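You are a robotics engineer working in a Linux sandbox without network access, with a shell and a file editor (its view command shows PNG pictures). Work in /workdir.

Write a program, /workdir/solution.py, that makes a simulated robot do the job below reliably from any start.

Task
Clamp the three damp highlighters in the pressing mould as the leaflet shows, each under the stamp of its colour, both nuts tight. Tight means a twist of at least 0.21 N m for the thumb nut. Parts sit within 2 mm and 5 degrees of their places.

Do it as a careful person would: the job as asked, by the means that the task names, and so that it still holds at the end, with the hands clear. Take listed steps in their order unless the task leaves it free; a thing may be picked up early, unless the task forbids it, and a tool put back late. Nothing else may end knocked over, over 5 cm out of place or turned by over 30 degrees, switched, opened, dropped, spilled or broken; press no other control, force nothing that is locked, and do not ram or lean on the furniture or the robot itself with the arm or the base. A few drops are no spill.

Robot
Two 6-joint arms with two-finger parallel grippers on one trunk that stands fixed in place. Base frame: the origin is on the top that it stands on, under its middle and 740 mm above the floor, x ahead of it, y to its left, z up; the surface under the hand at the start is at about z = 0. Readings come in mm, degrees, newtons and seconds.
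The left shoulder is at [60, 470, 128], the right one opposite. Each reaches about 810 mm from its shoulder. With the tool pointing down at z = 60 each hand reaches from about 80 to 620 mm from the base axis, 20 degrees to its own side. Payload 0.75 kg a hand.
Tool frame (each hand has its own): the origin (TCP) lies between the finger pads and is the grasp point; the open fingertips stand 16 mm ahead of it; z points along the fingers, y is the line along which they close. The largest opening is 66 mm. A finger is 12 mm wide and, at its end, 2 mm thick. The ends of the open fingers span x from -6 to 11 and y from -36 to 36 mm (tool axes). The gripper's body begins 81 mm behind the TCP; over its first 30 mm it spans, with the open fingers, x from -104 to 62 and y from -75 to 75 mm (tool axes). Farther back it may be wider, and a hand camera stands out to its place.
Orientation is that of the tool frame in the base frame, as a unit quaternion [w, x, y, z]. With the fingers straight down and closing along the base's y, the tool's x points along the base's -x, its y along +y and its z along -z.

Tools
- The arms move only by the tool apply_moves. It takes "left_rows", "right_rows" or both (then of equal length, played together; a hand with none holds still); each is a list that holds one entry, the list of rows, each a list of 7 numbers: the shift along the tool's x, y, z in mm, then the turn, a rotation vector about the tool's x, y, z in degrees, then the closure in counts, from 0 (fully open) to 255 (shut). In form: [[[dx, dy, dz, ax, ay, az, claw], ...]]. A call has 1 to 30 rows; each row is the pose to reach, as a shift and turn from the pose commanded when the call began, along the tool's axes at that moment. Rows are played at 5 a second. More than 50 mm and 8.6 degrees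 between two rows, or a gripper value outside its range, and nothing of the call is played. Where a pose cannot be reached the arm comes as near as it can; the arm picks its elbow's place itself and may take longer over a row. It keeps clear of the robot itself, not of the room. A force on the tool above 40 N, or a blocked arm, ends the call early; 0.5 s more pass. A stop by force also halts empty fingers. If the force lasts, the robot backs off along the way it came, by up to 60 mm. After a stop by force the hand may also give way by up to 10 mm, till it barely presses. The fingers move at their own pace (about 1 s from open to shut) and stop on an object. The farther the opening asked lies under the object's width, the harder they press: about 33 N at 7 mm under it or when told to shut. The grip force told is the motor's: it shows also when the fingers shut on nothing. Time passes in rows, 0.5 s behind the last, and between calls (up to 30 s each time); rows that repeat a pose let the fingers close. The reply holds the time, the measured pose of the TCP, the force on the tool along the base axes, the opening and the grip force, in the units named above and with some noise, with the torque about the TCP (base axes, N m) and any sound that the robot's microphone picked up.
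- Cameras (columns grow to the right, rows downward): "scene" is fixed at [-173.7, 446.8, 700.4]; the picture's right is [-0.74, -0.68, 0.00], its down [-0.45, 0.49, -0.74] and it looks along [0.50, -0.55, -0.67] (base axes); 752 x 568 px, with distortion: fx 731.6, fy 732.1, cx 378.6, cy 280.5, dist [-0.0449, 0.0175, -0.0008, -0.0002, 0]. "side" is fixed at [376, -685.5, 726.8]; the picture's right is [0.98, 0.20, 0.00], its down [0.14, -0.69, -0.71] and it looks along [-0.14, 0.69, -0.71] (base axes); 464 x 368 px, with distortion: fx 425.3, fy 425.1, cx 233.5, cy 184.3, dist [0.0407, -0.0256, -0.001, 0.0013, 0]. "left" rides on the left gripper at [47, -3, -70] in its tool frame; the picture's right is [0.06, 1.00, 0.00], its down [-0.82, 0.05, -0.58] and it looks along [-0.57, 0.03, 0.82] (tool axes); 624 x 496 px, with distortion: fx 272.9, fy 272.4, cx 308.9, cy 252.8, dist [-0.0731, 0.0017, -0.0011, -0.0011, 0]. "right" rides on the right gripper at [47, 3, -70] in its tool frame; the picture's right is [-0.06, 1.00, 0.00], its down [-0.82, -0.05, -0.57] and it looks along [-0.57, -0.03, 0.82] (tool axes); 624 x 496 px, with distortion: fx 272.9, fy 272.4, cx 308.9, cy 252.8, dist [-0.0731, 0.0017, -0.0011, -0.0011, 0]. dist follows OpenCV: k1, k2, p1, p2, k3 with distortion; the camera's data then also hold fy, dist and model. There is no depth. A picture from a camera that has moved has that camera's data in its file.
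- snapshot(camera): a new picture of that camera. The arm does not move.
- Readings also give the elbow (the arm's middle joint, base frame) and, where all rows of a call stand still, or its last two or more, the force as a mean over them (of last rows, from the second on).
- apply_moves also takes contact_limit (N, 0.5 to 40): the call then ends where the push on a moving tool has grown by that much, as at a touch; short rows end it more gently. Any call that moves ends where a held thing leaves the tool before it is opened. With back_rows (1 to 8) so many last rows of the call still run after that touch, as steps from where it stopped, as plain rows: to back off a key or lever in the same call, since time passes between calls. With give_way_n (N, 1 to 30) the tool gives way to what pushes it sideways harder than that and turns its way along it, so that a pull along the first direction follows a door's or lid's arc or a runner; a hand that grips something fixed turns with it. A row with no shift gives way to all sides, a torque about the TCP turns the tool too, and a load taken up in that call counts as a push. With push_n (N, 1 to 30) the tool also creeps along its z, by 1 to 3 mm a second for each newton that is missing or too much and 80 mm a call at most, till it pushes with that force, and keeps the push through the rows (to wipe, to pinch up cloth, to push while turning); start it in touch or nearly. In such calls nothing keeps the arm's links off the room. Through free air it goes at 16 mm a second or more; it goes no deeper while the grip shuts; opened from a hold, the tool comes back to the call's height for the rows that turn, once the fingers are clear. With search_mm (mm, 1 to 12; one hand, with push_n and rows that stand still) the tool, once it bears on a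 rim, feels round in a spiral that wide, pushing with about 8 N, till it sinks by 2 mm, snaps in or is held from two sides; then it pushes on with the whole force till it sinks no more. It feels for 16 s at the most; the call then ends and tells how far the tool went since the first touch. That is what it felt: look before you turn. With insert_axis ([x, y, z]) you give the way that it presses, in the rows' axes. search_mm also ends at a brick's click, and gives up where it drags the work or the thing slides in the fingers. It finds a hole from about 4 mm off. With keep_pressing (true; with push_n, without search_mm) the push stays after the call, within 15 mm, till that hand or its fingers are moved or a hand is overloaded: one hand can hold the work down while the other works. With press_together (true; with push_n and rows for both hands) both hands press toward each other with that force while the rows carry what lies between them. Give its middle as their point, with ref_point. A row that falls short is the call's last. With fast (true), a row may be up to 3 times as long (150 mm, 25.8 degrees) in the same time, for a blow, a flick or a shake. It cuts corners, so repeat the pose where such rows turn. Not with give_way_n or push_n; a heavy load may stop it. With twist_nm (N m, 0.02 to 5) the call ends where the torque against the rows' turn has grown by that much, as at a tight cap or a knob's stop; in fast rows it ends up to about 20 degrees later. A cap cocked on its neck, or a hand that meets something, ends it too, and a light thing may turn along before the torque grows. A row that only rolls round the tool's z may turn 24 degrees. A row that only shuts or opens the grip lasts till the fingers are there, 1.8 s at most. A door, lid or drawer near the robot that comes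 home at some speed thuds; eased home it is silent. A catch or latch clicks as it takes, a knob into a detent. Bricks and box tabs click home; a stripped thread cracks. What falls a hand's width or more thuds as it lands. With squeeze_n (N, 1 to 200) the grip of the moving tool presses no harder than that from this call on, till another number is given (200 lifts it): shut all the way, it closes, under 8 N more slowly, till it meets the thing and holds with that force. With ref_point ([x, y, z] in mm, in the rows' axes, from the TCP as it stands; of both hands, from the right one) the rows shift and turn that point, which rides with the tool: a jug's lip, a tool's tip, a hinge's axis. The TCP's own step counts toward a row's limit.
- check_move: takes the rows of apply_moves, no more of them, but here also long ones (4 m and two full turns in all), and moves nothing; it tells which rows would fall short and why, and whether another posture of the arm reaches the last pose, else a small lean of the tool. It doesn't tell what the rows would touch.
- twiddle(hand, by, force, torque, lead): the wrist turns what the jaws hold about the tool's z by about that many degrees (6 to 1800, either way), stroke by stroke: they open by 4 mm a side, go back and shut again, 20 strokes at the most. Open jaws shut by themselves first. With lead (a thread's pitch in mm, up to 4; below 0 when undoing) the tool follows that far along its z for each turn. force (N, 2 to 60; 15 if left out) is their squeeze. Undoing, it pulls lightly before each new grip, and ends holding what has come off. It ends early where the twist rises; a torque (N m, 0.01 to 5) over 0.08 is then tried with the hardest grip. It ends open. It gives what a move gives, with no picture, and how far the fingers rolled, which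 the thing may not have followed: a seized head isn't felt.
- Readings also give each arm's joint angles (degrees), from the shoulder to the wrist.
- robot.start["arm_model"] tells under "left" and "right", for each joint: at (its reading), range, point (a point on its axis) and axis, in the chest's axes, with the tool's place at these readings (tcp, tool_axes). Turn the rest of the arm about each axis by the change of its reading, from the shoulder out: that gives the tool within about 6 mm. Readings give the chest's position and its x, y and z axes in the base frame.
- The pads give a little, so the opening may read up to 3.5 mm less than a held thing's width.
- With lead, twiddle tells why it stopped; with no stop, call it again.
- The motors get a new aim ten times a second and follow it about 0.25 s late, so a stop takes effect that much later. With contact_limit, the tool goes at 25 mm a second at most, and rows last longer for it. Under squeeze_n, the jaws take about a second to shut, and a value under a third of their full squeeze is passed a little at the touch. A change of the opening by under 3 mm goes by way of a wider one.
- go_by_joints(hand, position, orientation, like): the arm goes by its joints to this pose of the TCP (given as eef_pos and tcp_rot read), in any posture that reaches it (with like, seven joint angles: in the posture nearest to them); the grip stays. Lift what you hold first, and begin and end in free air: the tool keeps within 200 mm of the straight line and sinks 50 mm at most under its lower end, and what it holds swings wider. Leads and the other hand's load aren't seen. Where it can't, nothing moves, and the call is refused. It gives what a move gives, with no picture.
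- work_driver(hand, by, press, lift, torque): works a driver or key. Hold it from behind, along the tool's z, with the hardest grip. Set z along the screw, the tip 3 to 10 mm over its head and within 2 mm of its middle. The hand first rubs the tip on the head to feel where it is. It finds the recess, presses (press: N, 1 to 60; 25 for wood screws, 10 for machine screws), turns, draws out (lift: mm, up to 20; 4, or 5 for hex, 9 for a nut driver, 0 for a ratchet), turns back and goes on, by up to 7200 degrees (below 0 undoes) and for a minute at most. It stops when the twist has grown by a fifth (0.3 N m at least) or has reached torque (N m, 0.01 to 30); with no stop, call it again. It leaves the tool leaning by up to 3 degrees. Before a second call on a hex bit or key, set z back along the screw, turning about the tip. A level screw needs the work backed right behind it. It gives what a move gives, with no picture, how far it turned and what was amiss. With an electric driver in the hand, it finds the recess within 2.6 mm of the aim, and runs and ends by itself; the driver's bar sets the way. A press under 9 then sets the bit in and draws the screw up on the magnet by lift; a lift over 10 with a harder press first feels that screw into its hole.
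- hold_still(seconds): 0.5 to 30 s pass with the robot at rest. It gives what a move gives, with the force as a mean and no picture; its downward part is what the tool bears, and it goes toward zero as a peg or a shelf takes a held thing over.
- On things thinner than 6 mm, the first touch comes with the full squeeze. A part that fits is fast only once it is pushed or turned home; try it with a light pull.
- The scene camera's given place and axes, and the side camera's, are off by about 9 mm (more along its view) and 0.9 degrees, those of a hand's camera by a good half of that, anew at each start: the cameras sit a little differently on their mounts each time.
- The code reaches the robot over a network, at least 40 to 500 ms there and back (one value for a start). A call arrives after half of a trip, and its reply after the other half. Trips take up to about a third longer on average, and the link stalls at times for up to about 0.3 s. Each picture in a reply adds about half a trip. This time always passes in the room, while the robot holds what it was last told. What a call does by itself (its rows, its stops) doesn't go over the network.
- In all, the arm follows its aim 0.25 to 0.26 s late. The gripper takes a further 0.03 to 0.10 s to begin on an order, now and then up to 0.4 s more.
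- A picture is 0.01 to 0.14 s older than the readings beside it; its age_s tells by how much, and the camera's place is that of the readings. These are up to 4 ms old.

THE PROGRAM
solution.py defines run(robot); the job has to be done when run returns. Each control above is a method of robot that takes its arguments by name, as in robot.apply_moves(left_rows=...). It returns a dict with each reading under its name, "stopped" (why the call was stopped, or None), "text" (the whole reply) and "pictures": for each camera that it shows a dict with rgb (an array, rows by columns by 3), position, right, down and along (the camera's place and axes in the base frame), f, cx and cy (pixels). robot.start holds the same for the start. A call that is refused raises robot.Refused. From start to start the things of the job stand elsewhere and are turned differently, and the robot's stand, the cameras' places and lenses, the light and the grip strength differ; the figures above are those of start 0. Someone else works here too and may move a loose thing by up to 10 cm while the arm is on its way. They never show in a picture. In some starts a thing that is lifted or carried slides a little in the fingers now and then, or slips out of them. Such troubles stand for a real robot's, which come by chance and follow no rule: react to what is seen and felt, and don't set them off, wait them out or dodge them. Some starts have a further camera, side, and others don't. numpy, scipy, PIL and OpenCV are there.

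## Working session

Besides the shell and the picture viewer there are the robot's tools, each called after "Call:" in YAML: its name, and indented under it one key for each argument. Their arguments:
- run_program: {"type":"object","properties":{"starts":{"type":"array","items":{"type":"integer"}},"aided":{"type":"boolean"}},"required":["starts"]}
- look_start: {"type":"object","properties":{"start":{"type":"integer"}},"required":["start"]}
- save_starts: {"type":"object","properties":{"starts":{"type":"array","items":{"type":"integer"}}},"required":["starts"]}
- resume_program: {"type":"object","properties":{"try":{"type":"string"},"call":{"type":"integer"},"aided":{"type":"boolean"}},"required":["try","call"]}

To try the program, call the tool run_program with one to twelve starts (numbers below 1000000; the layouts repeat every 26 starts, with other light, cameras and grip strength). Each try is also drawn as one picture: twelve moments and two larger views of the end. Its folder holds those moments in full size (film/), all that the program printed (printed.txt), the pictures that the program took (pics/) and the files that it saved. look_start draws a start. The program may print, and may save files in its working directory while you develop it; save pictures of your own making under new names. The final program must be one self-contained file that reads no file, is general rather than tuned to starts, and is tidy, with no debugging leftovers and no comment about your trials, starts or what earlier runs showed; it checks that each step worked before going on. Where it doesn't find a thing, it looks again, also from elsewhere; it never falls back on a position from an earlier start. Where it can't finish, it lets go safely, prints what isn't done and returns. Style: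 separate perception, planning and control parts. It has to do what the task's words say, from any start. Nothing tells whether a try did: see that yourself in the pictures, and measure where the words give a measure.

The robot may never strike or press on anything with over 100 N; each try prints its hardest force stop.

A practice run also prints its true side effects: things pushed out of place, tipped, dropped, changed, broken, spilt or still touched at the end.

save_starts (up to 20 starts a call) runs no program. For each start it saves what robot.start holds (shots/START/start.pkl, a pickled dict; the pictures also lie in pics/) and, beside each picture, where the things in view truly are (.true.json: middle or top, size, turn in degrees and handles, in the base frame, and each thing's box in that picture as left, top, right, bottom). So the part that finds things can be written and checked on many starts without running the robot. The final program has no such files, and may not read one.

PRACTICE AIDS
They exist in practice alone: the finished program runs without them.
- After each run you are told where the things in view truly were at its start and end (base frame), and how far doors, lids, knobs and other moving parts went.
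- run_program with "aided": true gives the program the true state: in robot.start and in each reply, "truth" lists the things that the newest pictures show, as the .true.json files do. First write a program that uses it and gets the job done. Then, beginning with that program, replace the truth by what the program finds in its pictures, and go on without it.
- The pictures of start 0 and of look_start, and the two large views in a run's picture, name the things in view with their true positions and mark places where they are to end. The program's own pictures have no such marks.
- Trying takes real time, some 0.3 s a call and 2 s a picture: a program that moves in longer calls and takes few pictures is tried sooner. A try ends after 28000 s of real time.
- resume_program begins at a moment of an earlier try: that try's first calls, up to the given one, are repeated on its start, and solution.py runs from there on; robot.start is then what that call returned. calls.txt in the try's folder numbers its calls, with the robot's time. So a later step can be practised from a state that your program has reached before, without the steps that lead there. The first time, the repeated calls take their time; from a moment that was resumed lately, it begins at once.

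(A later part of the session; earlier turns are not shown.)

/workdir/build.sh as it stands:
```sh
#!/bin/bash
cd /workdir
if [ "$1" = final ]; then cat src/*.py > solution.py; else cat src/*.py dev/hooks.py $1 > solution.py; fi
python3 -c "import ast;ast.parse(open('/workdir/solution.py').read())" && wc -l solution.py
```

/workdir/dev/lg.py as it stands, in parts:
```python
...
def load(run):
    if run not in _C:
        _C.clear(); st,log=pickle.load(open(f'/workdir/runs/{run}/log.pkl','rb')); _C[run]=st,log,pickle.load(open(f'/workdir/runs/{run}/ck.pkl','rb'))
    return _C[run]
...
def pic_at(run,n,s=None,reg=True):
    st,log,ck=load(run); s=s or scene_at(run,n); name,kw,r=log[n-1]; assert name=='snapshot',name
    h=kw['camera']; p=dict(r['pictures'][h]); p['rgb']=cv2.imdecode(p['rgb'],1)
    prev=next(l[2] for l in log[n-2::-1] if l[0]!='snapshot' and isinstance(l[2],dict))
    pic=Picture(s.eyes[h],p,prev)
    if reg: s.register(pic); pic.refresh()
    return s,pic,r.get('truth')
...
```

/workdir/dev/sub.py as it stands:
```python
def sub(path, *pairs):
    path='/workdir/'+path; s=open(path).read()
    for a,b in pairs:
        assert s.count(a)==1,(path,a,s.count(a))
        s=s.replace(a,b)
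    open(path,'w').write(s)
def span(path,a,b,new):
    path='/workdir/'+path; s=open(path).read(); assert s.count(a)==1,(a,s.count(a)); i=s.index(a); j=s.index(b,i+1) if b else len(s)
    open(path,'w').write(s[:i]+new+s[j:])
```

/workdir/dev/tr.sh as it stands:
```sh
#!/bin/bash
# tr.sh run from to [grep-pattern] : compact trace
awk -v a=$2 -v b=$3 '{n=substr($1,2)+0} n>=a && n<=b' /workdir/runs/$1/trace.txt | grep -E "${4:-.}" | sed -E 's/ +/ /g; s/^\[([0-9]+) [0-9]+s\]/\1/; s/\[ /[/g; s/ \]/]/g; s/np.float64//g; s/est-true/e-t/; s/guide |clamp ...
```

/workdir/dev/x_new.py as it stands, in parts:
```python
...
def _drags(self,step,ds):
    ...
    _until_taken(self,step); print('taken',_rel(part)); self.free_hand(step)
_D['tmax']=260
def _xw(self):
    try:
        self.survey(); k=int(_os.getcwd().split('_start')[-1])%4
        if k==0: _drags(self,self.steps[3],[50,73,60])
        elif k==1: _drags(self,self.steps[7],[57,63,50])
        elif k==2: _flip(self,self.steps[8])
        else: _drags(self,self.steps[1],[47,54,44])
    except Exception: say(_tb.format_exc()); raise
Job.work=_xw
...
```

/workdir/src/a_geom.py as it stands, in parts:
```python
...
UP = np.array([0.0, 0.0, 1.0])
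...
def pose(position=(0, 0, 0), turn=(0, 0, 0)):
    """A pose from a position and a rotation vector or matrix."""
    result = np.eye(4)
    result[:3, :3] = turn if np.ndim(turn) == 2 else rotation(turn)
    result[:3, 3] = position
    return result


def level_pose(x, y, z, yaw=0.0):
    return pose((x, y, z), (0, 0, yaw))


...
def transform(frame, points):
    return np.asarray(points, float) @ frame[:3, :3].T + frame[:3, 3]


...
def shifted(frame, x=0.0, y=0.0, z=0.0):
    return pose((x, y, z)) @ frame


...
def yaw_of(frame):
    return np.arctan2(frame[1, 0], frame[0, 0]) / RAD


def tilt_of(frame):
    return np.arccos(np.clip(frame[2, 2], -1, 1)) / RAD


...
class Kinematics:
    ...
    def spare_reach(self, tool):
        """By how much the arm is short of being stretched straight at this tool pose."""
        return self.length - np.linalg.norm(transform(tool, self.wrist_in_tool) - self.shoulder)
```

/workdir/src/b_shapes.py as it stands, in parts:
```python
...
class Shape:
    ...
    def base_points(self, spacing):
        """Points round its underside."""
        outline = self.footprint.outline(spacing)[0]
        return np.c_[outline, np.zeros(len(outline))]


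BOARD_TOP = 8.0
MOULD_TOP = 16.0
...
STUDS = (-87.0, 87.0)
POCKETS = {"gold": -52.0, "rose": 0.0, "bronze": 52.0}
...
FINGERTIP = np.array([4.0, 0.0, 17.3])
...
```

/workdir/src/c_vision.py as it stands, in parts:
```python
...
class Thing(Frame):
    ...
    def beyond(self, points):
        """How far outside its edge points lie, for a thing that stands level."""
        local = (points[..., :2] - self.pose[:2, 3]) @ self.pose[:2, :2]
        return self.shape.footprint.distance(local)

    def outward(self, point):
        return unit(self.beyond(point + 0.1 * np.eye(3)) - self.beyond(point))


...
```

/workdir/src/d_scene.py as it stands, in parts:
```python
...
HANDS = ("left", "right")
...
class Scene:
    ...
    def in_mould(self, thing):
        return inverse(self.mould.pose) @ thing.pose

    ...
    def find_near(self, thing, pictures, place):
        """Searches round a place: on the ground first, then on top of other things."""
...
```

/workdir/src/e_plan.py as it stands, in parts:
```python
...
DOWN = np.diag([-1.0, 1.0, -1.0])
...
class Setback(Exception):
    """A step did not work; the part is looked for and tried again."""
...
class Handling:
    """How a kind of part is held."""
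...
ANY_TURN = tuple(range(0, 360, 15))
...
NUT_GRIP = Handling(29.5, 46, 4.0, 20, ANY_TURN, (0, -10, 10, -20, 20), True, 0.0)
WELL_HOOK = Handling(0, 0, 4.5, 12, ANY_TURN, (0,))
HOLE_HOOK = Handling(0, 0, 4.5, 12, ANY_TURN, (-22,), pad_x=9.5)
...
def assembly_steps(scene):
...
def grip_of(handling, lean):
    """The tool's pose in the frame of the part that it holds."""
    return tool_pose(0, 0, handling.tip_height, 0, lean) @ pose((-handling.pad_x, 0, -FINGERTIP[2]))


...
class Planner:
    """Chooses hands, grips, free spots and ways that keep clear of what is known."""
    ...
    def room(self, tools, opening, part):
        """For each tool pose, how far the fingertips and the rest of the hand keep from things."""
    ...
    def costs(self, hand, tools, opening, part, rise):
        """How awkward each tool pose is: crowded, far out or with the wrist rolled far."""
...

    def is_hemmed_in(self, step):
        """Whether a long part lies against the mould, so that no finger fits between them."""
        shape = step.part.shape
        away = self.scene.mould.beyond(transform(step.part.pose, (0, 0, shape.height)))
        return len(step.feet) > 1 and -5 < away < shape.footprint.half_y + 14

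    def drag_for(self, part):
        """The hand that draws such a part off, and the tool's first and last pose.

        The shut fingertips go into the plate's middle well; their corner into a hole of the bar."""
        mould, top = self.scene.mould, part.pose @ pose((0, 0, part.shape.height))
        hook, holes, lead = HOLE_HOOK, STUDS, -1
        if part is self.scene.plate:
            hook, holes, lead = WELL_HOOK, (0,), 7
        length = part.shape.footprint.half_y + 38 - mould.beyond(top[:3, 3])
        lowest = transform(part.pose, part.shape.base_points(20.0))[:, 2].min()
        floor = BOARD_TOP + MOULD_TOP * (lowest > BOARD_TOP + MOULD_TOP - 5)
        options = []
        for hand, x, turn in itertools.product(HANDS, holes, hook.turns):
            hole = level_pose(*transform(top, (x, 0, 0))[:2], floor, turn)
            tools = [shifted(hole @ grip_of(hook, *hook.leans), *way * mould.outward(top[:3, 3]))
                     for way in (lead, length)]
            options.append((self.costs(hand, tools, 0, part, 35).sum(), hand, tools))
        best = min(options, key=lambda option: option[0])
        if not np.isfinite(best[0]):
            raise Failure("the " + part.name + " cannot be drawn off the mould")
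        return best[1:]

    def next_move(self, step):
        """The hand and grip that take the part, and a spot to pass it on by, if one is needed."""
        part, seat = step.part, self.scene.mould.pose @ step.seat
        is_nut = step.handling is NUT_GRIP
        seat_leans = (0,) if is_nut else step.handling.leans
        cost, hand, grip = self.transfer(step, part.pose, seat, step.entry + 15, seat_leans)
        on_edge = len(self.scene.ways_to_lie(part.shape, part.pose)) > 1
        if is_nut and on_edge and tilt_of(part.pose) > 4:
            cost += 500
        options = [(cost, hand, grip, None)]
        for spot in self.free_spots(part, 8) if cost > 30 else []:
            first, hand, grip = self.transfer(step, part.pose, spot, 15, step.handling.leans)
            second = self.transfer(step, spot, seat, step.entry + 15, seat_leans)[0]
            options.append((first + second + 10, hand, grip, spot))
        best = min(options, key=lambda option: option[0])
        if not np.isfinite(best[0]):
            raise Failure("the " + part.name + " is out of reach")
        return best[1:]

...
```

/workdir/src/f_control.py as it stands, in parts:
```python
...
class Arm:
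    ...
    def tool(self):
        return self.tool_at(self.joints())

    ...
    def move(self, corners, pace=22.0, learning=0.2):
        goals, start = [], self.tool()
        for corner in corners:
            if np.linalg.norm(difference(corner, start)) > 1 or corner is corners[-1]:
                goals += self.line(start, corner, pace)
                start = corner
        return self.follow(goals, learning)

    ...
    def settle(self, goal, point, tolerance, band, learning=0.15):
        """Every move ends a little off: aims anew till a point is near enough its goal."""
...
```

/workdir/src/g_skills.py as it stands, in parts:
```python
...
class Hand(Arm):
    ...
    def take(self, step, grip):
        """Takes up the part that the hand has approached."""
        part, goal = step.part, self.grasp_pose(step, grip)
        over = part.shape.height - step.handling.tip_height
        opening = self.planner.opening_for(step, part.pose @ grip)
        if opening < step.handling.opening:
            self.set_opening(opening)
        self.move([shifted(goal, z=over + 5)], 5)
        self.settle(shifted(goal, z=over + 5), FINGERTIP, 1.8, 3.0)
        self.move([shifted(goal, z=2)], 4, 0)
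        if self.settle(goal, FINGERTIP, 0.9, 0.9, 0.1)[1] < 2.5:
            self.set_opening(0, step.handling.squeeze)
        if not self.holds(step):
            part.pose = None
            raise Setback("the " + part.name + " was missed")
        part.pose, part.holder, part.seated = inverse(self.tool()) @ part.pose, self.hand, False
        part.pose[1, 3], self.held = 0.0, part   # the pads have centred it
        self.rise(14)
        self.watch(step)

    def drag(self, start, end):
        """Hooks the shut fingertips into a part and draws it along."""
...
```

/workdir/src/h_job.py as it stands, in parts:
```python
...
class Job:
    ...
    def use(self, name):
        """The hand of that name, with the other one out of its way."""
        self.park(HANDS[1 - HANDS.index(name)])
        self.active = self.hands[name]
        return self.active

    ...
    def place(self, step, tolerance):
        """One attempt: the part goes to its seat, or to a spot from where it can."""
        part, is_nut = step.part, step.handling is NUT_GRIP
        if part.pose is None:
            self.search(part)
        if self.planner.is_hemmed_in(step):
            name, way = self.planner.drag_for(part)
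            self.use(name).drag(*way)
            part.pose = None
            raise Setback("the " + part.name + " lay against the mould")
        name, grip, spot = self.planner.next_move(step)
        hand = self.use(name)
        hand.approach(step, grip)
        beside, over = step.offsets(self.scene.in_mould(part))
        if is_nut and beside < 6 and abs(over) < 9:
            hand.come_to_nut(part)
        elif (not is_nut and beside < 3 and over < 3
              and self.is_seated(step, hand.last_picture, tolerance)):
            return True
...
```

```bash
cd /workdir; cp -r src dev/src_034; cat > /tmp/e1.py <<'EOF'
exec(open('/workdir/dev/sub.py').read())
sub('src/e_plan.py',
("WELL_HOOK = Handling(0, 0, 4.5, 12, ANY_TURN, (0,))","WELL_HOOK = Handling(0, 0, 4.5, 12, ANY_TURN, (0, -14, 14))"))
span('src/e_plan.py','    def is_hemmed_in(self, step):','    def next_move(self, step):','''    def is_hemmed_in(self, step):
        """Whether a long part lies flat by the mould, so that no finger fits between them."""
        part, shape = step.part, step.part.shape
        away = self.scene.mould.beyond(transform(part.pose, (0, 0, shape.height)))
        return (len(step.feet) > 1 and tilt_of(part.pose) < 30
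                and -5 < away < shape.footprint.half_y + 14)

    def drag_for(self, part):
        """The cheapest way to draw such a part off: its cost, hand, and first and last pose.

        The shut fingertips go into a well of the plate; their corner into a hole of the bar."""
        mould, top = self.scene.mould, part.pose @ pose((0, 0, part.shape.height))
        hook, holes, lead = HOLE_HOOK, STUDS, -1
        if part is self.scene.plate:
            hook, holes, lead = WELL_HOOK, POCKETS.values(), 7
        length = part.shape.footprint.half_y + 38 - mould.beyond(top[:3, 3])
        lowest = transform(part.pose, part.shape.base_points(20.0))[:, 2].min()
        floor = BOARD_TOP + MOULD_TOP * (lowest > BOARD_TOP + MOULD_TOP - 5)
        options = []
        for hand, x, turn, lean in itertools.product(HANDS, holes, hook.turns, hook.leans):
            hole = level_pose(*transform(top, (x, 0, 0))[:2], floor, turn)
            tools = [shifted(hole @ grip_of(hook, lean), *way * mould.outward(top[:3, 3]))
                     for way in (lead, length)]
            cost = self.costs(hand, tools, 0, part, 35).sum() + 0.45 * (abs(lean) + abs(x))
            options.append((cost, hand, tools))
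        return min(options, key=lambda option: option[0])

''')
sub('src/h_job.py',
('''            name, way = self.planner.drag_for(part)
            self.use(name).drag(*way)
            part.pose = None
            raise Setback("the " + part.name + " lay against the mould")
''','''            cost, name, way = self.planner.drag_for(part)
            if np.isfinite(cost):
                self.use(name).drag(*way)
                part.pose = None
                raise Setback("the " + part.name + " lay against the mould")
'''))
sub('src/g_skills.py',
('''        self.move([shifted(goal, z=over + 5)], 5)
        self.settle(shifted(goal, z=over + 5), FINGERTIP, 1.8, 3.0)
        self.move([shifted(goal, z=2)], 4, 0)
''','''        axis = part.pose[:3, 2] if len(step.feet) > 1 else UP
        self.move([shifted(goal, *(over + 5) * axis)], 5)
        self.settle(shifted(goal, *(over + 5) * axis), FINGERTIP, 1.8, 3.0)
        self.move([shifted(goal, *2 * axis)], 4, 0)
'''))
EOF
python3 /tmp/e1.py; grep -n "^UP\|^MOULD_TOP\|^POCKETS\|^STUDS\|^BOARD_TOP" src/*.py; sed -n 120,278p src/d_scene.py; cat dev/lg.py; grep -n "cannot be drawn\|=== PUT" runs/034_start2*/trace.txt | cut -c1-200
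```

```text
src/a_geom.py:19:UP = np.array([0.0, 0.0, 1.0])
src/b_shapes.py:191:BOARD_TOP = 8.0
src/b_shapes.py:192:MOULD_TOP = 16.0
src/b_shapes.py:195:STUDS = (-87.0, 87.0)
src/b_shapes.py:196:POCKETS = {"gold": -52.0, "rose": 0.0, "bronze": 52.0}
        before, landmarks = self.mould.pose, [self.board, self.mould]
        self.estimate.loosen(self.mould, (0.4, 0.4, 0, 0, 0, 0.15))
        self.fit_landmarks([picture], landmarks, (8, 4, 2.5, 2))
        share, count = support(self.sightings([picture], [self.mould], 2))
        if count > 40 and share < 0.5 and self.find_mould([picture]):
            self.estimate.loosen(self.mould, (3, 3, 0, 0, 0, 1))
            self.fit_landmarks([picture], landmarks, (8, 4, 2.5, 2))
        for part in self.parts:
            if part.seated:
                part.pose = self.mould.pose @ inverse(before) @ part.pose

    def find_mould(self, pictures):
        """Searches the board for the mould's labels; without a clear find nothing changes."""
        plan = Plan(pictures, self.window(self.board.pose, 260), self.ground, 2.5)
        for _, frame in itertools.islice(plan.candidates(self.mould.shape), 2):
            before, self.mould.pose = self.mould.pose, frame
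            if self.refine(self.mould, pictures, (8, 8, 0.3, 0.05, 0.05, 5), 9) > 0.7:
                return True
            self.mould.pose = before
        return False

    @staticmethod
    def window(frame, radius):
        x, y = frame[:2, 3]
        return x - radius, x + radius, y - radius, y + radius

    def backing(self, thing, pictures):
        """How well pictures bear out a thing's pose, from 0 to 1."""
        share, count = support(self.sightings(pictures, [thing], 2))
        return share * min(count / 25, 1)

    def refine(self, thing, pictures, spread, error):
        """Fits one thing that is at most about so far off; returns the backing of the result."""
        pixels = max(error * picture.focal[0] / distance(picture.camera, thing.place(picture))
                     for picture in pictures)
        reaches = [reach for reach in (pixels, 0.7 * pixels, 0.4 * pixels) if reach > FINE]
        thing.spread = np.array(spread, float)
        Estimate([thing]).fit(lambda reach: self.sightings(pictures, [thing], reach),
                              reaches + [5, 4, 2.5, 2])
        return self.backing(thing, pictures)

    def best_fit(self, thing, pictures, guesses, error=5, best=(-1.0, None), enough=0.85):
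        """Fits from (pose, spread) guesses, likeliest first; a later one must be clearly better."""
        for thing.pose, spread in guesses:
            if best[0] > enough:
                break
            share = self.refine(thing, pictures, spread, error)
            if share > best[0] + 0.12:
                best = share, thing.pose
        thing.pose = best[1]
        return best[0]

    @staticmethod
    def on_edge(shape, frame, base):
        """Whether a shape lies across the edge of board or mould, where it may be tipped."""
        away = base.beyond(transform(frame, shape.base_points(5.0)))
        return away.min() < 1 and away.max() > -1

    def tipped(self, shape, frame, base):
        """The pose in which a shape rests on that edge and beside it; its top stays put."""
        floor, drop = (0, BOARD_TOP) if base is self.board else (BOARD_TOP, MOULD_TOP)
        top, upright = transform(frame, (0, 0, shape.height)), rotation((0, 0, yaw_of(frame)))
        outward = base.outward(top)
        extent, angle = (shape.base_points(2.0) @ upright.T @ outward).max(), 0.0
        for _ in range(6):
            foot = top - outward * shape.height * np.sin(angle)
            angle = np.arcsin(drop / max(extent + base.beyond(foot), 20))
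        return pose((*foot[:2], floor + extent * np.sin(angle)),
                    rotation(np.cross(UP, outward) * angle / RAD) @ upright)

    def ways_to_lie(self, shape, frame):
        """Guesses at how a shape rests near a pose: on something, flat or tipped."""
        (x, y, z), yaw = frame[:3, 3], yaw_of(frame)
        floor = self.ground(frame[:3, 3])
        if z > BOARD_TOP + 4:
            guesses = [(level_pose(x, y, z, yaw), (5, 5, 4, 1, 1, 4))]
        else:
            guesses = [(level_pose(x, y, floor, yaw), (5, 5, 0.6, 0.5, 0.5, 4))]
        if self.on_edge(shape, frame, self.board):
            guesses.insert(int(floor > 0),
                           (self.tipped(shape, frame, self.board), (5, 5, 1, 2, 2, 4)))
        if self.on_edge(shape, frame, self.mould):
            guesses.append((self.tipped(shape, frame, self.mould), (5, 5, 2, 5, 5, 4)))
        return guesses

    def relocate(self, thing, pictures):
        """Fits a thing that is roughly known; failing that, it starts anew from all round."""
        rough = thing.pose
        guesses = self.ways_to_lie(thing.shape, rough) + [(rough, (5, 5, 4, 10, 10, 4))]
        share = self.best_fit(thing, pictures, guesses)
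        guesses = (guess for shift in ALL_ROUND
                   for guess in self.ways_to_lie(thing.shape, shifted(rough, *shift)))
        return self.best_fit(thing, pictures, guesses, 0, (share, thing.pose))

    def relocate_held(self, thing, picture, firm, swing):
        """Fits a held part, which may have slid, swung or, least likely, tipped far over."""
        def moved(across, down, turn, spread):
            return (pad @ pose((across, 0, down), (0, turn, 0)) @ inverse(pad) @ held,
                    (4, 0.5, 4, 1.5, spread, 1.5))

        held, pad = thing.pose, pose(FINGERTIP - (0, 0, 4))
        guesses = [(held, (1.5, 0.5, 0.4, 0.15, 0.15, 0.3) if firm else (2, 0.5, 1.0, 1.5, 3, 1.5))]
        guesses += [moved(across, down, turn * swing, swing) for across, down, turn in (
            (0, 4, 0), (0, 10, 0), (-7, 2, 0), (7, 2, 0), (0, 0, -1.5), (0, 0, 1.5), (0, 16, 0))]
        share = self.best_fit(thing, [picture], guesses)
        return self.best_fit(thing, [picture], [moved(0, 4, turn, 8) for turn in (-28, 28)],
                             best=(share, thing.pose), enough=0.65 if firm else 0.85)

    def relocate_offered(self, thing, picture, error):
        """Fits a part that the other hand holds out, where a dark one has no clear outline."""
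        guesses = [(thing.pose @ pose((*shift, 0)), (4, 4, 4, 1, 1, 1)) for shift in ALL_ROUND]
        share = self.refine(thing, [picture], (10, 10, 10, 1, 1, 1), error)
        return self.best_fit(thing, [picture], guesses, 0, (share, thing.pose), 0.75)

    def taken(self, thing, points, raised):
        """Where a thing cannot lie: on its twin, or on the ground where something else is."""
        result = np.zeros(points.shape[:-1], bool)
        for other in self.known() + self.fixtures:
            twin = thing in self.nuts and other in self.nuts
            if other is not thing and (twin or not raised):
                local = (points - other.pose[:2, 3]) @ other.pose[:2, :2]
                result |= other.shape.solids[0][0].distance(local) < 5
        return result

    def find(self, thing, plan, raised=False):
        """Searches a plan for a thing; where it is not found, its place becomes unknown."""
        thing.pose, best = None, (0.0, None)
        found = plan.candidates(thing.shape, self.taken(thing, plan.grid, raised))
        for score, frame in itertools.islice(found, 6):
            if best[0] > score + 0.9:
                break
            thing.pose = frame
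            top = transform(frame, [(0, 0, thing.shape.height / 2)])
            pictures = [picture for picture in plan.pictures if picture.project(top)[1][0]]
            pictures = pictures or plan.pictures
            share = self.refine(thing, pictures, (8, 8, 5, 6, 6, 5), 9)
            if (0.3 < share < 0.8 and thing in self.parts
                    and len(self.ways_to_lie(thing.shape, frame)) > 1):
                share = self.relocate(thing, pictures)
            if share > 0.6 + 0.1 * raised and score + share > max(best[0], 1.1):
                best = score + share, thing.pose
        thing.pose = best[1]
        return thing.pose is not None

    def find_near(self, thing, pictures, place):
        """Searches round a place: on the ground first, then on top of other things."""
        window, cell = self.window(place, 150), 2 if len(thing.shape.yaws) == 1 else 4
        for rise in (0, 12, 24, 45, 72):
            plan = Plan(pictures, window, lambda points: self.ground(points) + rise, cell)
            if self.find(thing, plan, rise > 0):
                return True
        return False

    def find_upturned(self, thing, pictures, place):
        """Searches the ground round a place for a pan or a nut that lies on its face."""
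        thing.shape = upturned_nut_shape() if thing in self.nuts else pan_shape(TIN)
        if not self.find(thing, Plan(pictures, self.window(place, 200), self.ground, 2)):
            thing.shape = thing.upright
        return thing.pose is not None
exec(open('/workdir/dev/lib.py').read())
_C={}
def load(run):
    if run not in _C:
        _C.clear(); st,log=pickle.load(open(f'/workdir/runs/{run}/log.pkl','rb')); _C[run]=st,log,pickle.load(open(f'/workdir/runs/{run}/ck.pkl','rb'))
    return _C[run]
def rgb_of(run,n):
    r=load(run)[1][n-1][2]; h,p=list(r['pictures'].items())[0]; return cv2.imdecode(p['rgb'],1)
def scene_at(run,n):
    st,log,ck=load(run); d=max([c for c in ck.values() if c['n']<=n] or [ck[0]],key=lambda c:c['n']); s=Scene(st)
    for t in [s.board,s.mould,s.leaflet]+s.parts: t.pose=None if d['things'][t.name] is None else d['things'][t.name].copy()
    s.estimate.covariance=d['cov'].copy()
    for h,e in s.eyes.items(): e.error.values,e.mount.pose,e.grey=[x.copy() for x in d['eyes'][h]]
    return s
def pic_at(run,n,s=None,reg=True):
    st,log,ck=load(run); s=s or scene_at(run,n); name,kw,r=log[n-1]; assert name=='snapshot',name
    h=kw['camera']; p=dict(r['pictures'][h]); p['rgb']=cv2.imdecode(p['rgb'],1)
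    prev=next(l[2] for l in log[n-2::-1] if l[0]!='snapshot' and isinstance(l[2],dict))
    pic=Picture(s.eyes[h],p,prev)
    if reg: s.register(pic); pic.refresh()
    return s,pic,r.get('truth')
def crop(im,c,r,sc):
    x,y=int(c[0]),int(c[1]); im=cv2.copyMakeBorder(im,r,r,r,r,cv2.BORDER_CONSTANT); return cv2.resize(im[y:y+2*r,x:x+2*r],None,fx=sc,fy=sc,interpolation=cv2.INTER_CUBIC)
def label(im,t):
    im=np.ascontiguousarray(im); cv2.putText(im,str(t),(4,14),0,0.5,(255,255,0),1,cv2.LINE_AA); return im
runs/034_start201/trace.txt:39:[30 50s] === PUT 57 [([-2.0, -56.0, -33.0], 90.0, 0, [345.0, -60.0, 46.0])]
runs/034_start201/trace.txt:71:[60 94s] === PUT 63 [([-3.0, -63.0, -33.0], 89.0, 0, [345.0, -60.0, 46.0])]
runs/034_start201/trace.txt:104:[91 138s] === PUT 50 [([-7.0, -56.0, -33.0], 90.0, 0, [345.0, -60.0, 46.0])]
runs/034_start203/trace.txt:41:[32 58s] === PUT 47 [([2.0, -51.0, -23.0], 145.0, 34, [295.0, -60.0, 46.0])]
runs/034_start203/trace.txt:63:[51 92s] === PUT 54 [([4.0, -55.0, -24.0], 143.0, 28, [295.0, -60.0, 46.0])]
runs/034_start203/trace.txt:85:[70 122s] === PUT 44 [([5.0, -46.0, -21.0], -145.0, 44, [295.0, -60.0, 46.0])]
runs/034_start209/trace.txt:40:[31 56s] === PUT 57 [([-3.0, -56.0, -33.0], 90.0, 0, [345.0, -10.0, 46.0])]
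runs/034_start209/trace.txt:76:[65 105s] === PUT 63 [([-6.0, -62.0, -33.0], 88.0, 0, [345.0, -10.0, 46.0])]
runs/034_start209/trace.txt:116:[103 171s] === PUT 50 [([9.0, -52.0, -25.0], 90.0, 46, [345.0, -10.0, 46.0])]
runs/034_start211/trace.txt:41:[32 54s] === PUT 47 [([1.0, -49.0, -22.0], 88.0, 36, [295.0, -10.0, 46.0])]
runs/034_start211/trace.txt:64:[53 93s] === PUT 54 [([-0.0, -55.0, -20.0], -79.0, 11, [295.0, -10.0, 46.0])]
runs/034_start211/trace.txt:84:[72 132s] === PUT 44 [([-8.0, -46.0, -20.0], -71.0, 44, [295.0, -10.0, 46.0])]
runs/034_start212/trace.txt:39:[30 52s] === PUT 50 [([6.0, 52.0, -20.0], 90.0, 26, [295.0, -10.0, 46.0])]
runs/034_start212/trace.txt:73:[61 102s] === PUT 73 [([-0.0, 73.0, -32.0], 88.0, 0, [295.0, -10.0, 46.0])]
runs/034_start212/trace.txt:105:[91 151s] === PUT 60 [([3.0, 63.0, -23.0], 89.0, 18, [295.0, -10.0, 46.0])]
runs/034_start213/trace.txt:41:[32 56s] === PUT 57 [([6.0, -58.0, -33.0], -89.0, 0, [295.0, -10.0, 46.0])]
runs/034_start213/trace.txt:96:[85 158s] === PUT 63 [([-2.0, -63.0, -33.0], -88.0, 0, [295.0, -10.0, 46.0])]
runs/034_start213/trace.txt:135:[122 226s] === PUT 50 [([-5.0, -63.0, -25.0], -89.0, 90, [295.0, -10.0, 46.0])]
runs/034_start215/trace.txt:41:[32 55s] === PUT 47 [([-2.0, -49.0, -22.0], 79.0, 36, [295.0, -10.0, 46.0])]
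runs/034_start215/trace.txt:64:[52 84s] === PUT 54 [([6.0, -55.0, -24.0], 77.0, 28, [295.0, -10.0, 46.0])]
runs/034_start215/trace.txt:86:[71 117s] === PUT 44 [([-3.0, -48.0, -21.0], 145.0, 40, [295.0, -10.0, 46.0])]
runs/034_start217/trace.txt:44:[35 56s] === PUT 57 [([-9.0, -57.0, -33.0], -89.0, 0, [295.0, -10.0, 46.0])]
runs/034_start217/trace.txt:85:[74 115s] === PUT 63 [([-2.0, -62.0, -33.0], -89.0, 0, [295.0, -10.0, 46.0])]
runs/034_start217/trace.txt:149:[134 213s] === PUT 50 [([7.0, -53.0, -26.0], -90.0, 42, [295.0, -10.0, 46.0])]
runs/034_start220/trace.txt:56:[44 74s] === PUT 50 [([5.0, 53.0, -21.0], -90.0, 25, [295.0, -10.0, 46.0])]
runs/034_start220/trace.txt:91:[77 135s] === PUT 73 [([1.0, 73.0, -32.0], -90.0, 0, [295.0, -10.0, 46.0])]
runs/034_start220/trace.txt:116:    raise Failure("the " + part.name + " cannot be drawn off the mould")
runs/034_start220/trace.txt:117:<run_path>.Failure: the guide plate cannot be drawn off the mould
```

```bash
cd /workdir; python3 - <<'EOF'
s=open('dev/x_new.py').read()
i=s.index("        if k==0:"); j=s.index("    except Exception: say")
s=s[:i]+'''        if k==0: _drags(self,self.steps[3],[73,75,60])
        else: _drags(self,self.steps[7],[50,48,49])
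'''+s[j:]
s=s.replace("_D['tmax']=260","_D['tmax']=230")
open('dev/x_new2.py','w').write(s)
EOF
./build.sh dev/x_new2.py; cat dev/lib.py | head -20; grep -n "snapshot" runs/034_start220/calls.txt | tail -3; cat > /tmp/t4.py <<'EOF'
exec(open('/workdir/dev/lg.py').read())
st,log,ck=load('034_start220'); m=max(n for n,l in enumerate(log,1) if l[0]=='snapshot')
for run,m,nm in [('034_start220',m,'plate'),('032_start206',109,'plate'),('032_start205',312,'bar')]:
    s,pic,tr=pic_at(run,m); t=getattr(s,nm); L=[x for x in tr if t.name in x['name'] and 'centre' in x][0]
    ok=s.find_near(t,[pic],pic.tool()); step=[x for x in assembly_steps(s) if x.part is t][0]; P=Planner(s); t0=time.time()
    c,h,w=P.drag_for(t)
    print(run,round(time.time()-t0,1),P.is_hemmed_in(step),L['centre'],s.in_mould(t)[:3,3],c,h,[transform(x,FINGERTIP) for x in w],round(yaw_of(w[0]@pose(turn=DOWN))),tilt_of(w[0]@pose(turn=DOWN)),P.room(w,0,t).ravel(),[round(P.spare_reach(h,x)) for x in w])
EOF
python3 /tmp/t4.py; dev/tr.sh 034_start220 70 120
```

```text
2443 solution.py
import glob,pickle,time,sys,json,os
for _f in sorted(glob.glob('/workdir/src/*.py')): exec(compile(open(_f).read(),_f,'exec'))
from PIL import Image
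np.set_printoptions(suppress=True,precision=2,linewidth=220)
def overlay(pic,things,others=(),sc=1.0,reach=3,gamma=True):
    im=np.clip(pic.rgb/pic.eye.grey*95,0,255).astype(np.uint8)
    im=cv2.resize(im,None,fx=sc,fy=sc,interpolation=cv2.INTER_CUBIC)
    for t in things:
        if t.pose is None: continue
        s=sight(pic,t,[o for o in others if o is not t and o.pose is not None],reach)
        for u,e in zip(pic.project(s.points)[0],s.errors):
            cv2.circle(im,tuple(np.round(((u+.5)*sc-.5)*16).astype(int)),14,(0,255,0) if abs(e)<1.2 else (255,255,0) if np.isfinite(e) else (255,0,0),-1,cv2.LINE_AA,4)
    return im
def sheet(ims,cols,name='t1'):
    h=max(i.shape[0] for i in ims); w=max(i.shape[1] for i in ims)
    W=np.zeros((h*((len(ims)+cols-1)//cols),w*cols,3),np.uint8)
    for j,i in enumerate(ims): W[j//cols*h:j//cols*h+i.shape[0],j%cols*w:j%cols*w+i.shape[1]]=i
    Image.fromarray(W).save(f'/workdir/pics/{name}.png')
SURV=(1,2,6,13,15,21,23,24)
def survey(S):
72:72 129.3 s snapshot
77:77 135.5 s snapshot
79:79 138.5 s snapshot
034_start220 0.7 True [368.0, -10.0, 14.0] [-0.14 72.75  0.21] 6.31127798517715 left [array([377.83,  -2.18,  12.26]), array([406.02,  -1.83,  12.26])] -60 14.0 [28.54 40.   19.53 40.  ] [76, 60]
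032_start206 0.7 True [344.0, -14.0, 27.0] [ 4.08 48.28 -1.17] 18.790671737528065 right [array([349.85, -14.94,  12.5 ]), array([402.1 , -14.93,  12.5 ])] 90 0.0 [ 8.59 40.    6.   37.3 ] [54, 25]
032_start205 0.1 True [405.0, -30.0, 13.0] [20.07 60.07 -0.23] 51.80583300297221 right [array([ 405.77, -112.33,   14.56]), array([ 439.11, -112.55,   14.56])] 90 21.999999999999996 [12.38 40.   10.48 38.27] [152, 126]
70 grip right (0, 30) 55.80 F [-3.9, -5.7, -0.1]
71 move right 2 [386.4 -2.5 41.8] err [-0.8 -0.8 -3.1 -0.1 0.1 0.1] F [-0.5, -0.3, -3.8]
72 held plate 1.00 [-2.5 -0. -19.5] yaw -0.2 tilt [-0.1 -0.1] w 55.80 | e-t [3. 5.8 0.5] ttilt 0 tz [19.0, 32.0]
73 move right 4 [370.8 -0.9 56.9] err [-0.2 -1.8 -2.3 -0.2 0.2 -0.] F [4.9, 6.7, -1.4]
74 nudge right True err [-0.4 -0.7 0.4] [-0.2 0.4 -0.1] F [-2.5, -2.8, -0.5]
75 grip right (65,) 64.40 F [-2.4, -5.3, 0.3]
76 move right 5 [370.9 -1.5 84.] err [-0.4 -0.2 0.4 0.1 -0.1 -0.1] F [0.0, 0.1, -2.8]
77 === PUT 73 [([1.0, 73.0, -32.0], -90.0, 0, [295.0, -10.0, 46.0])]
77 === STEP 3 plate cpu 10.02
78 move right 10 [359.2 -18.3 165.] err [1.3 1. 9.5 0.9 -0.8 0.1] F [-2.7, -3.4, -3.7]
79 find plate (False,) [370.6 -3.7 8.5] yaw 90.8 tilt [0.3 0.1] | e-t [2.7 6.3 0.5] ttilt 0 tz [8.0, 20.0]
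79 Traceback (most recent call last):
79 cpu 9.95
```

Call:
run_program:
  starts: [220,212,209,217,213,201,205,210]
  aided: true

```text
start 220: the program ran to its end; ended at 59 s after 35 calls; force stops 0; side effects: none; picture: runs/035_start220/film.png
truly, at the start (base frame, mm): damp gold pan middle [380.0, 168.0, 19.0], turned 90.0 degrees; gold stamp middle [150.0, -204.0, 21.0], turned -169.0 degrees; damp rose pan middle [220.0, 168.0, 19.0], turned 90.0 degrees; rose stamp middle [391.0, -150.0, 24.0], turned 3.0 degrees; damp bronze pan middle [300.0, 168.0, 19.0], turned 90.0 degrees; bronze stamp middle [171.0, -278.0, 24.0], turned -51.0 degrees; guide plate middle [400.0, -10.0, 14.0], turned -90.0 degrees; clamp bar middle [195.0, -10.0, 13.0], turned -90.0 degrees; thumb nut middle [382.0, -260.0, 17.0], turned -10.0 degrees; thumb nut middle [302.0, -269.0, 17.0], turned -155.0 degrees; mould base middle [295.0, -10.0, 46.0], turned -90.0 degrees; grey work board middle [300.0, -10.0, 8.0], turned -90.0 degrees; mould leaflet middle [560.0, -24.0, 133.0], turned -88.0 degrees; white wash cloth middle [255.0, -442.0, 19.0]
truly, at the end (base frame, mm): damp gold pan middle [380.0, 168.0, 19.0], turned 90.0 degrees; gold stamp middle [150.0, -204.0, 21.0], turned -169.0 degrees; damp rose pan middle [220.0, 168.0, 19.0], turned 90.0 degrees; rose stamp middle [391.0, -150.0, 24.0], turned 3.0 degrees; damp bronze pan middle [300.0, 168.0, 19.0], turned 90.0 degrees; bronze stamp middle [171.0, -278.0, 24.0], turned -51.0 degrees; guide plate middle [369.0, -8.0, 14.0], turned -91.0 degrees; clamp bar middle [195.0, -10.0, 13.0], turned -90.0 degrees; thumb nut middle [382.0, -260.0, 17.0], turned -10.0 degrees; thumb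 nut middle [302.0, -269.0, 17.0], turned -155.0 degrees; mould base middle [295.0, -10.0, 46.0], turned -90.0 degrees; grey work board middle [300.0, -10.0, 8.0], turned -90.0 degrees; mould leaflet middle [560.0, -24.0, 133.0], turned -88.0 degrees
put guide plate [([-1.0, 74.0, -32.0], -91.0, 0, [295.0, -10.0, 46.0])]
Stopped: string indices must be integers, not 'tuple'

start 212: the program ran to its end; ended at 55 s after 33 calls; force stops 0; side effects: none; picture: runs/035_start212/film.png
truly, at the start (base frame, mm): damp gold pan middle [380.0, 168.0, 19.0], turned 90.0 degrees; gold stamp middle [424.0, -155.0, 24.0], turned 62.0 degrees; damp rose pan middle [220.0, 168.0, 19.0], turned 90.0 degrees; rose stamp middle [281.0, -331.0, 16.0], turned 6.0 degrees; damp bronze pan middle [300.0, 168.0, 19.0], turned 90.0 degrees; bronze stamp middle [140.0, -155.0, 20.0], turned -120.0 degrees; guide plate middle [413.0, 6.0, 14.0], turned 92.0 degrees; clamp bar middle [117.0, -4.0, 5.0], turned -89.0 degrees; thumb nut middle [367.0, -386.0, 9.0], turned 5.0 degrees; thumb nut middle [210.0, -281.0, 17.0], turned 156.0 degrees; mould base middle [295.0, -10.0, 46.0], turned -90.0 degrees; grey work board middle [300.0, -10.0, 8.0], turned -90.0 degrees; mould leaflet middle [565.0, -10.0, 133.0], turned -90.0 degrees; white wash cloth middle [255.0, -442.0, 19.0]
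truly, at the end (base frame, mm): damp gold pan middle [380.0, 168.0, 19.0], turned 90.0 degrees; gold stamp middle [424.0, -155.0, 24.0], turned 62.0 degrees; damp rose pan middle [220.0, 168.0, 19.0], turned 90.0 degrees; rose stamp middle [281.0, -331.0, 16.0], turned 6.0 degrees; damp bronze pan middle [300.0, 168.0, 19.0], turned 90.0 degrees; bronze stamp middle [140.0, -155.0, 20.0], turned -120.0 degrees; guide plate middle [368.0, -6.0, 14.0], turned 89.0 degrees; clamp bar middle [117.0, -4.0, 5.0], turned -89.0 degrees; thumb nut middle [367.0, -386.0, 9.0], turned 5.0 degrees; thumb nut middle [210.0, -281.0, 17.0], turned 156.0 degrees; mould base middle [295.0, -10.0, 46.0], turned -90.0 degrees; grey work board middle [300.0, -10.0, 8.0], turned -90.0 degrees; white wash cloth middle [255.0, -442.0, 19.0]; mould leaflet middle [565.0, -10.0, 133.0], turned -90.0 degrees; white tray middle [75.0, -662.0, 18.0], turned -90.0 degrees
put guide plate [([-4.0, 73.0, -32.0], 89.0, 0, [295.0, -10.0, 46.0])]
Stopped: string indices must be integers, not 'tuple'

start 209: the program ran to its end; ended at 70 s after 38 calls; force stops 0; side effects: none; picture: runs/035_start209/film.png
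truly, at the start (base frame, mm): damp gold pan middle [430.0, 168.0, 19.0], turned 90.0 degrees; gold stamp middle [250.0, 71.0, 24.0], turned 71.0 degrees; damp rose pan middle [270.0, 168.0, 19.0], turned 90.0 degrees; rose stamp middle [337.0, -330.0, 16.0], turned -73.0 degrees; damp bronze pan middle [350.0, 168.0, 19.0], turned 90.0 degrees; bronze stamp middle [477.0, -304.0, 21.0], turned -150.0 degrees; guide plate middle [472.0, -97.0, 14.0], turned 88.0 degrees; clamp bar middle [139.0, 60.0, 5.0], turned 82.0 degrees; thumb nut middle [200.0, -195.0, 10.0], turned -120.0 degrees; thumb nut middle [267.0, -169.0, 17.0], turned 70.0 degrees; mould base middle [345.0, -10.0, 46.0], turned -90.0 degrees; grey work board middle [350.0, -10.0, 8.0], turned -90.0 degrees; mould leaflet middle [615.0, -10.0, 133.0], turned -90.0 degrees; white wash cloth middle [305.0, -442.0, 19.0]
truly, at the end (base frame, mm): damp gold pan middle [430.0, 168.0, 19.0], turned 90.0 degrees; gold stamp middle [250.0, 71.0, 24.0], turned 71.0 degrees; damp rose pan middle [270.0, 168.0, 19.0], turned 90.0 degrees; rose stamp middle [337.0, -330.0, 16.0], turned -73.0 degrees; damp bronze pan middle [350.0, 168.0, 19.0], turned 90.0 degrees; bronze stamp middle [477.0, -304.0, 21.0], turned -150.0 degrees; guide plate middle [472.0, -97.0, 14.0], turned 88.0 degrees; clamp bar middle [281.0, -12.0, 21.0], turned 88.0 degrees; thumb nut middle [200.0, -195.0, 10.0], turned -120.0 degrees; thumb nut middle [267.0, -169.0, 17.0], turned 70.0 degrees; mould base middle [345.0, -10.0, 46.0], turned -90.0 degrees; grey work board middle [350.0, -10.0, 8.0], turned -90.0 degrees; mould leaflet middle [615.0, -10.0, 133.0], turned -90.0 degrees; white wash cloth middle [305.0, -442.0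, 19.0]
put clamp bar [([2.0, -64.0, -25.0], 88.0, 90, [345.0, -10.0, 46.0])]
Stopped: string indices must be integers, not 'tuple'

start 217: the program ran to its end; ended at 58 s after 34 calls; force stops 0; side effects: none; picture: runs/035_start217/film.png
truly, at the start (base frame, mm): damp gold pan middle [380.0, 168.0, 19.0], turned 90.0 degrees; gold stamp middle [415.0, -283.0, 24.0], turned -60.0 degrees; damp rose pan middle [220.0, 168.0, 19.0], turned 90.0 degrees; rose stamp middle [417.0, -212.0, 24.0], turned 11.0 degrees; damp bronze pan middle [300.0, 168.0, 19.0], turned 90.0 degrees; bronze stamp middle [108.0, -143.0, 16.0], turned -114.0 degrees; guide plate middle [400.0, -10.0, 14.0], turned -90.0 degrees; clamp bar middle [132.0, 21.0, 10.0], turned -108.0 degrees; thumb nut middle [218.0, -186.0, 17.0], turned -16.0 degrees; thumb nut middle [199.0, -119.0, 17.0], turned -15.0 degrees; mould base middle [295.0, -10.0, 46.0], turned -90.0 degrees; grey work board middle [300.0, -10.0, 8.0], turned -90.0 degrees; mould leaflet middle [565.0, 0.0, 133.0], turned -89.0 degrees; white wash cloth middle [255.0, -442.0, 19.0]
truly, at the end (base frame, mm): damp gold pan middle [380.0, 168.0, 19.0], turned 90.0 degrees; gold stamp middle [415.0, -283.0, 24.0], turned -60.0 degrees; damp rose pan middle [220.0, 168.0, 19.0], turned 90.0 degrees; rose stamp middle [417.0, -212.0, 24.0], turned 11.0 degrees; damp bronze pan middle [300.0, 168.0, 19.0], turned 90.0 degrees; bronze stamp middle [108.0, -143.0, 16.0], turned -114.0 degrees; guide plate middle [400.0, -10.0, 14.0], turned -90.0 degrees; clamp bar middle [243.0, -19.0, 21.0], turned -90.0 degrees; thumb nut middle [218.0, -186.0, 17.0], turned -16.0 degrees; thumb nut middle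 [199.0, -119.0, 17.0], turned -15.0 degrees; mould base middle [295.0, -10.0, 46.0], turned -90.0 degrees; grey work board middle [300.0, -10.0, 8.0], turned -90.0 degrees; mould leaflet middle [565.0, 0.0, 133.0], turned -89.0 degrees; white wash cloth middle [255.0, -442.0, 19.0]
put clamp bar [([9.0, -52.0, -25.0], -90.0, 46, [295.0, -10.0, 46.0])]
Stopped: string indices must be integers, not 'tuple'

start 213: the program ran to its end; ended at 67 s after 35 calls; force stops 0; side effects: none; picture: runs/035_start213/film.png
truly, at the start (base frame, mm): damp gold pan middle [380.0, 168.0, 19.0], turned 90.0 degrees; gold stamp middle [488.0, -312.0, 16.0], turned 120.0 degrees; damp rose pan middle [220.0, 168.0, 19.0], turned 90.0 degrees; rose stamp middle [376.0, -158.0, 24.0], turned 10.0 degrees; damp bronze pan middle [300.0, 168.0, 19.0], turned 90.0 degrees; bronze stamp middle [176.0, -261.0, 24.0], turned 164.0 degrees; guide plate middle [400.0, -10.0, 14.0], turned -90.0 degrees; clamp bar middle [195.0, -10.0, 13.0], turned -90.0 degrees; thumb nut middle [374.0, -275.0, 17.0], turned 84.0 degrees; thumb nut middle [118.0, -34.0, 9.0], turned -127.0 degrees; mould base middle [295.0, -10.0, 46.0], turned -90.0 degrees; grey work board middle [300.0, -10.0, 8.0], turned -90.0 degrees; mould leaflet middle [561.0, -36.0, 133.0], turned -89.0 degrees
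truly, at the end (base frame, mm): damp gold pan middle [380.0, 168.0, 19.0], turned 90.0 degrees; gold stamp middle [488.0, -312.0, 16.0], turned 120.0 degrees; damp rose pan middle [220.0, 168.0, 19.0], turned 90.0 degrees; rose stamp middle [376.0, -158.0, 24.0], turned 10.0 degrees; damp bronze pan middle [300.0, 168.0, 19.0], turned 90.0 degrees; bronze stamp middle [176.0, -261.0, 24.0], turned 164.0 degrees; guide plate middle [400.0, -10.0, 14.0], turned -90.0 degrees; clamp bar middle [233.0, -14.0, 21.0], turned -89.0 degrees; thumb nut middle [374.0, -275.0, 17.0], turned 84.0 degrees; thumb nut middle [118.0, -34.0, 9.0], turned -127.0 degrees; mould base middle [295.0, -10.0, 46.0], turned -90.0 degrees; grey work board middle [300.0, -10.0, 8.0], turned -90.0 degrees; mould leaflet middle [561.0, -36.0, 133.0], turned -89.0 degrees; white wash cloth middle [255.0, -442.0, 19.0]
put clamp bar [([4.0, -62.0, -25.0], -89.0, 90, [295.0, -10.0, 46.0])]
Stopped: string indices must be integers, not 'tuple'

start 201: the program ran to its end; ended at 55 s after 33 calls; force stops 0; side effects: none; picture: runs/035_start201/film.png
truly, at the start (base frame, mm): damp gold pan middle [430.0, 118.0, 19.0], turned 90.0 degrees; gold stamp middle [147.0, 14.0, 16.0], turned 36.0 degrees; damp rose pan middle [270.0, 118.0, 19.0], turned 90.0 degrees; rose stamp middle [125.0, -62.0, 16.0], turned -20.0 degrees; damp bronze pan middle [350.0, 118.0, 19.0], turned 90.0 degrees; bronze stamp middle [115.0, -182.0, 16.0], turned 64.0 degrees; guide plate middle [450.0, -60.0, 14.0], turned -90.0 degrees; clamp bar middle [256.0, -80.0, 13.0], turned 82.0 degrees; thumb nut middle [287.0, -358.0, 9.0], turned 16.0 degrees; thumb nut middle [441.0, -193.0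, 17.0], turned -82.0 degrees; mould base middle [345.0, -60.0, 46.0], turned -90.0 degrees; grey work board middle [350.0, -60.0, 8.0], turned -90.0 degrees; mould leaflet middle [608.0, -68.0, 133.0], turned -90.0 degrees; white wash cloth middle [305.0, -492.0, 19.0]
truly, at the end (base frame, mm): damp gold pan middle [430.0, 118.0, 19.0], turned 90.0 degrees; gold stamp middle [147.0, 14.0, 16.0], turned 36.0 degrees; damp rose pan middle [270.0, 118.0, 19.0], turned 90.0 degrees; rose stamp middle [125.0, -62.0, 16.0], turned -20.0 degrees; damp bronze pan middle [350.0, 118.0, 19.0], turned 90.0 degrees; bronze stamp middle [115.0, -182.0, 16.0], turned 64.0 degrees; guide plate middle [450.0, -60.0, 14.0], turned -90.0 degrees; clamp bar middle [283.0, -53.0, 21.0], turned 90.0 degrees; thumb nut middle [287.0, -358.0, 9.0], turned 16.0 degrees; thumb nut middle [441.0, -193.0, 17.0], turned -82.0 degrees; mould base middle [345.0, -60.0, 46.0], turned -90.0 degrees; grey work board middle [350.0, -60.0, 8.0], turned -90.0 degrees; mould leaflet middle [608.0, -68.0, 133.0], turned -90.0 degrees; white wash cloth middle [305.0, -492.0, 19.0]
put clamp bar [([-7.0, -62.0, -25.0], 90.0, 90, [345.0, -60.0, 46.0])]
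Stopped: string indices must be integers, not 'tuple'

start 205: the program ran to its end; ended at 79 s after 42 calls; force stops 0; side effects: none; picture: runs/035_start205/film.png
truly, at the start (base frame, mm): damp gold pan middle [430.0, 168.0, 19.0], turned 90.0 degrees; gold stamp middle [265.0, -18.0, 24.0], turned 104.0 degrees; damp rose pan middle [270.0, 168.0, 19.0], turned 90.0 degrees; rose stamp middle [499.0, -259.0, 21.0], turned -85.0 degrees; damp bronze pan middle [350.0, 168.0, 19.0], turned 90.0 degrees; bronze stamp middle [202.0, 108.0, 22.0], turned 17.0 degrees; guide plate middle [450.0, -10.0, 14.0], turned -90.0 degrees; clamp bar middle [259.0, -315.0, 5.0], turned 179.0 degrees; thumb nut middle [413.0, -346.0, 9.0], turned 72.0 degrees; thumb nut middle [223.0, -83.0, 17.0], turned 50.0 degrees; mould base middle [345.0, -10.0, 46.0], turned -90.0 degrees; grey work board middle [350.0, -10.0, 8.0], turned -90.0 degrees; mould leaflet middle [609.0, 8.0, 133.0], turned -90.0 degrees; white wash cloth middle [305.0, -442.0, 19.0]
truly, at the end (base frame, mm): damp gold pan middle [430.0, 168.0, 19.0], turned 90.0 degrees; gold stamp middle [262.0, -18.0, 24.0], turned 104.0 degrees; damp rose pan middle [270.0, 168.0, 19.0], turned 90.0 degrees; rose stamp middle [499.0, -259.0, 21.0], turned -85.0 degrees; damp bronze pan middle [350.0, 168.0, 19.0], turned 90.0 degrees; bronze stamp middle [202.0, 108.0, 22.0], turned 17.0 degrees; guide plate middle [450.0, -10.0, 14.0], turned -90.0 degrees; clamp bar middle [293.0, -12.0, 26.0], turned -92.0 degrees; thumb nut middle [413.0, -346.0, 9.0], turned 72.0 degrees; thumb nut middle [223.0, -83.0, 17.0], turned 50.0 degrees; mould base middle [345.0, -10.0, 46.0], turned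 -90.0 degrees; grey work board middle [350.0, -10.0, 8.0], turned -90.0 degrees; mould leaflet middle [609.0, 8.0, 133.0], turned -90.0 degrees; white wash cloth middle [305.0, -442.0, 19.0]
the clamp bar has moved
put clamp bar [([3.0, -52.0, -20.0], -92.0, 16, [345.0, -10.0, 46.0])]
Stopped: string indices must be integers, not 'tuple'

start 210: the program ran to its end; ended at 230 s after 155 calls; force stops 0; side effects: mould board is still touched; picture: runs/035_start210/film.png
truly, at the start (base frame, mm): damp gold pan middle [430.0, 118.0, 19.0], turned 90.0 degrees; gold stamp middle [166.0, -29.0, 16.0], turned 177.0 degrees; damp rose pan middle [270.0, 118.0, 19.0], turned 90.0 degrees; rose stamp middle [359.0, -356.0, 20.0], turned 135.0 degrees; damp bronze pan middle [350.0, 118.0, 19.0], turned 90.0 degrees; bronze stamp middle [325.0, -250.0, 24.0], turned -48.0 degrees; guide plate middle [450.0, -60.0, 14.0], turned -90.0 degrees; clamp bar middle [245.0, -60.0, 13.0], turned -90.0 degrees; thumb nut middle [156.0, -107.0, 9.0], turned 9.0 degrees; thumb nut middle [148.0, -287.0, 9.0], turned -85.0 degrees; mould base middle [345.0, -60.0, 46.0], turned -90.0 degrees; grey work board middle [350.0, -60.0, 8.0], turned -90.0 degrees; mould leaflet middle [605.0, -47.0, 133.0], turned -89.0 degrees; white wash cloth middle [305.0, -492.0, 19.0]
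truly, at the end (base frame, mm): damp gold pan middle [431.0, 118.0, 19.0], turned 90.0 degrees; gold stamp middle [166.0, -29.0, 16.0], turned 177.0 degrees; damp rose pan middle [271.0, 118.0, 19.0], turned 90.0 degrees; rose stamp middle [359.0, -357.0, 20.0], turned 134.0 degrees; damp bronze pan middle [351.0, 118.0, 19.0], turned 90.0 degrees; bronze stamp middle [326.0, -250.0, 24.0], turned -48.0 degrees; guide plate middle [451.0, -60.0, 14.0], turned -90.0 degrees; clamp bar middle [292.0, -57.0, 20.0], turned -90.0 degrees; thumb nut middle [156.0, -107.0, 9.0], turned 9.0 degrees; thumb nut middle [148.0, -287.0, 9.0], turned -85.0 degrees; mould base middle [346.0, -60.0, 46.0], turned -90.0 degrees; grey work board middle [351.0, -60.0, 8.0], turned -90.0 degrees; mould leaflet middle [605.0, -47.0, 133.0], turned -89.0 degrees; white wash cloth middle [305.0, -492.0, 19.0]
put clamp bar [([-2.0, -54.0, -26.0], -90.0, 40, [345.0, -60.0, 46.0])]
the clamp bar was missed
the clamp bar was missed
the clamp bar was missed
the clamp bar was missed
the clamp bar was missed
Stopped: DEV GUARD
```

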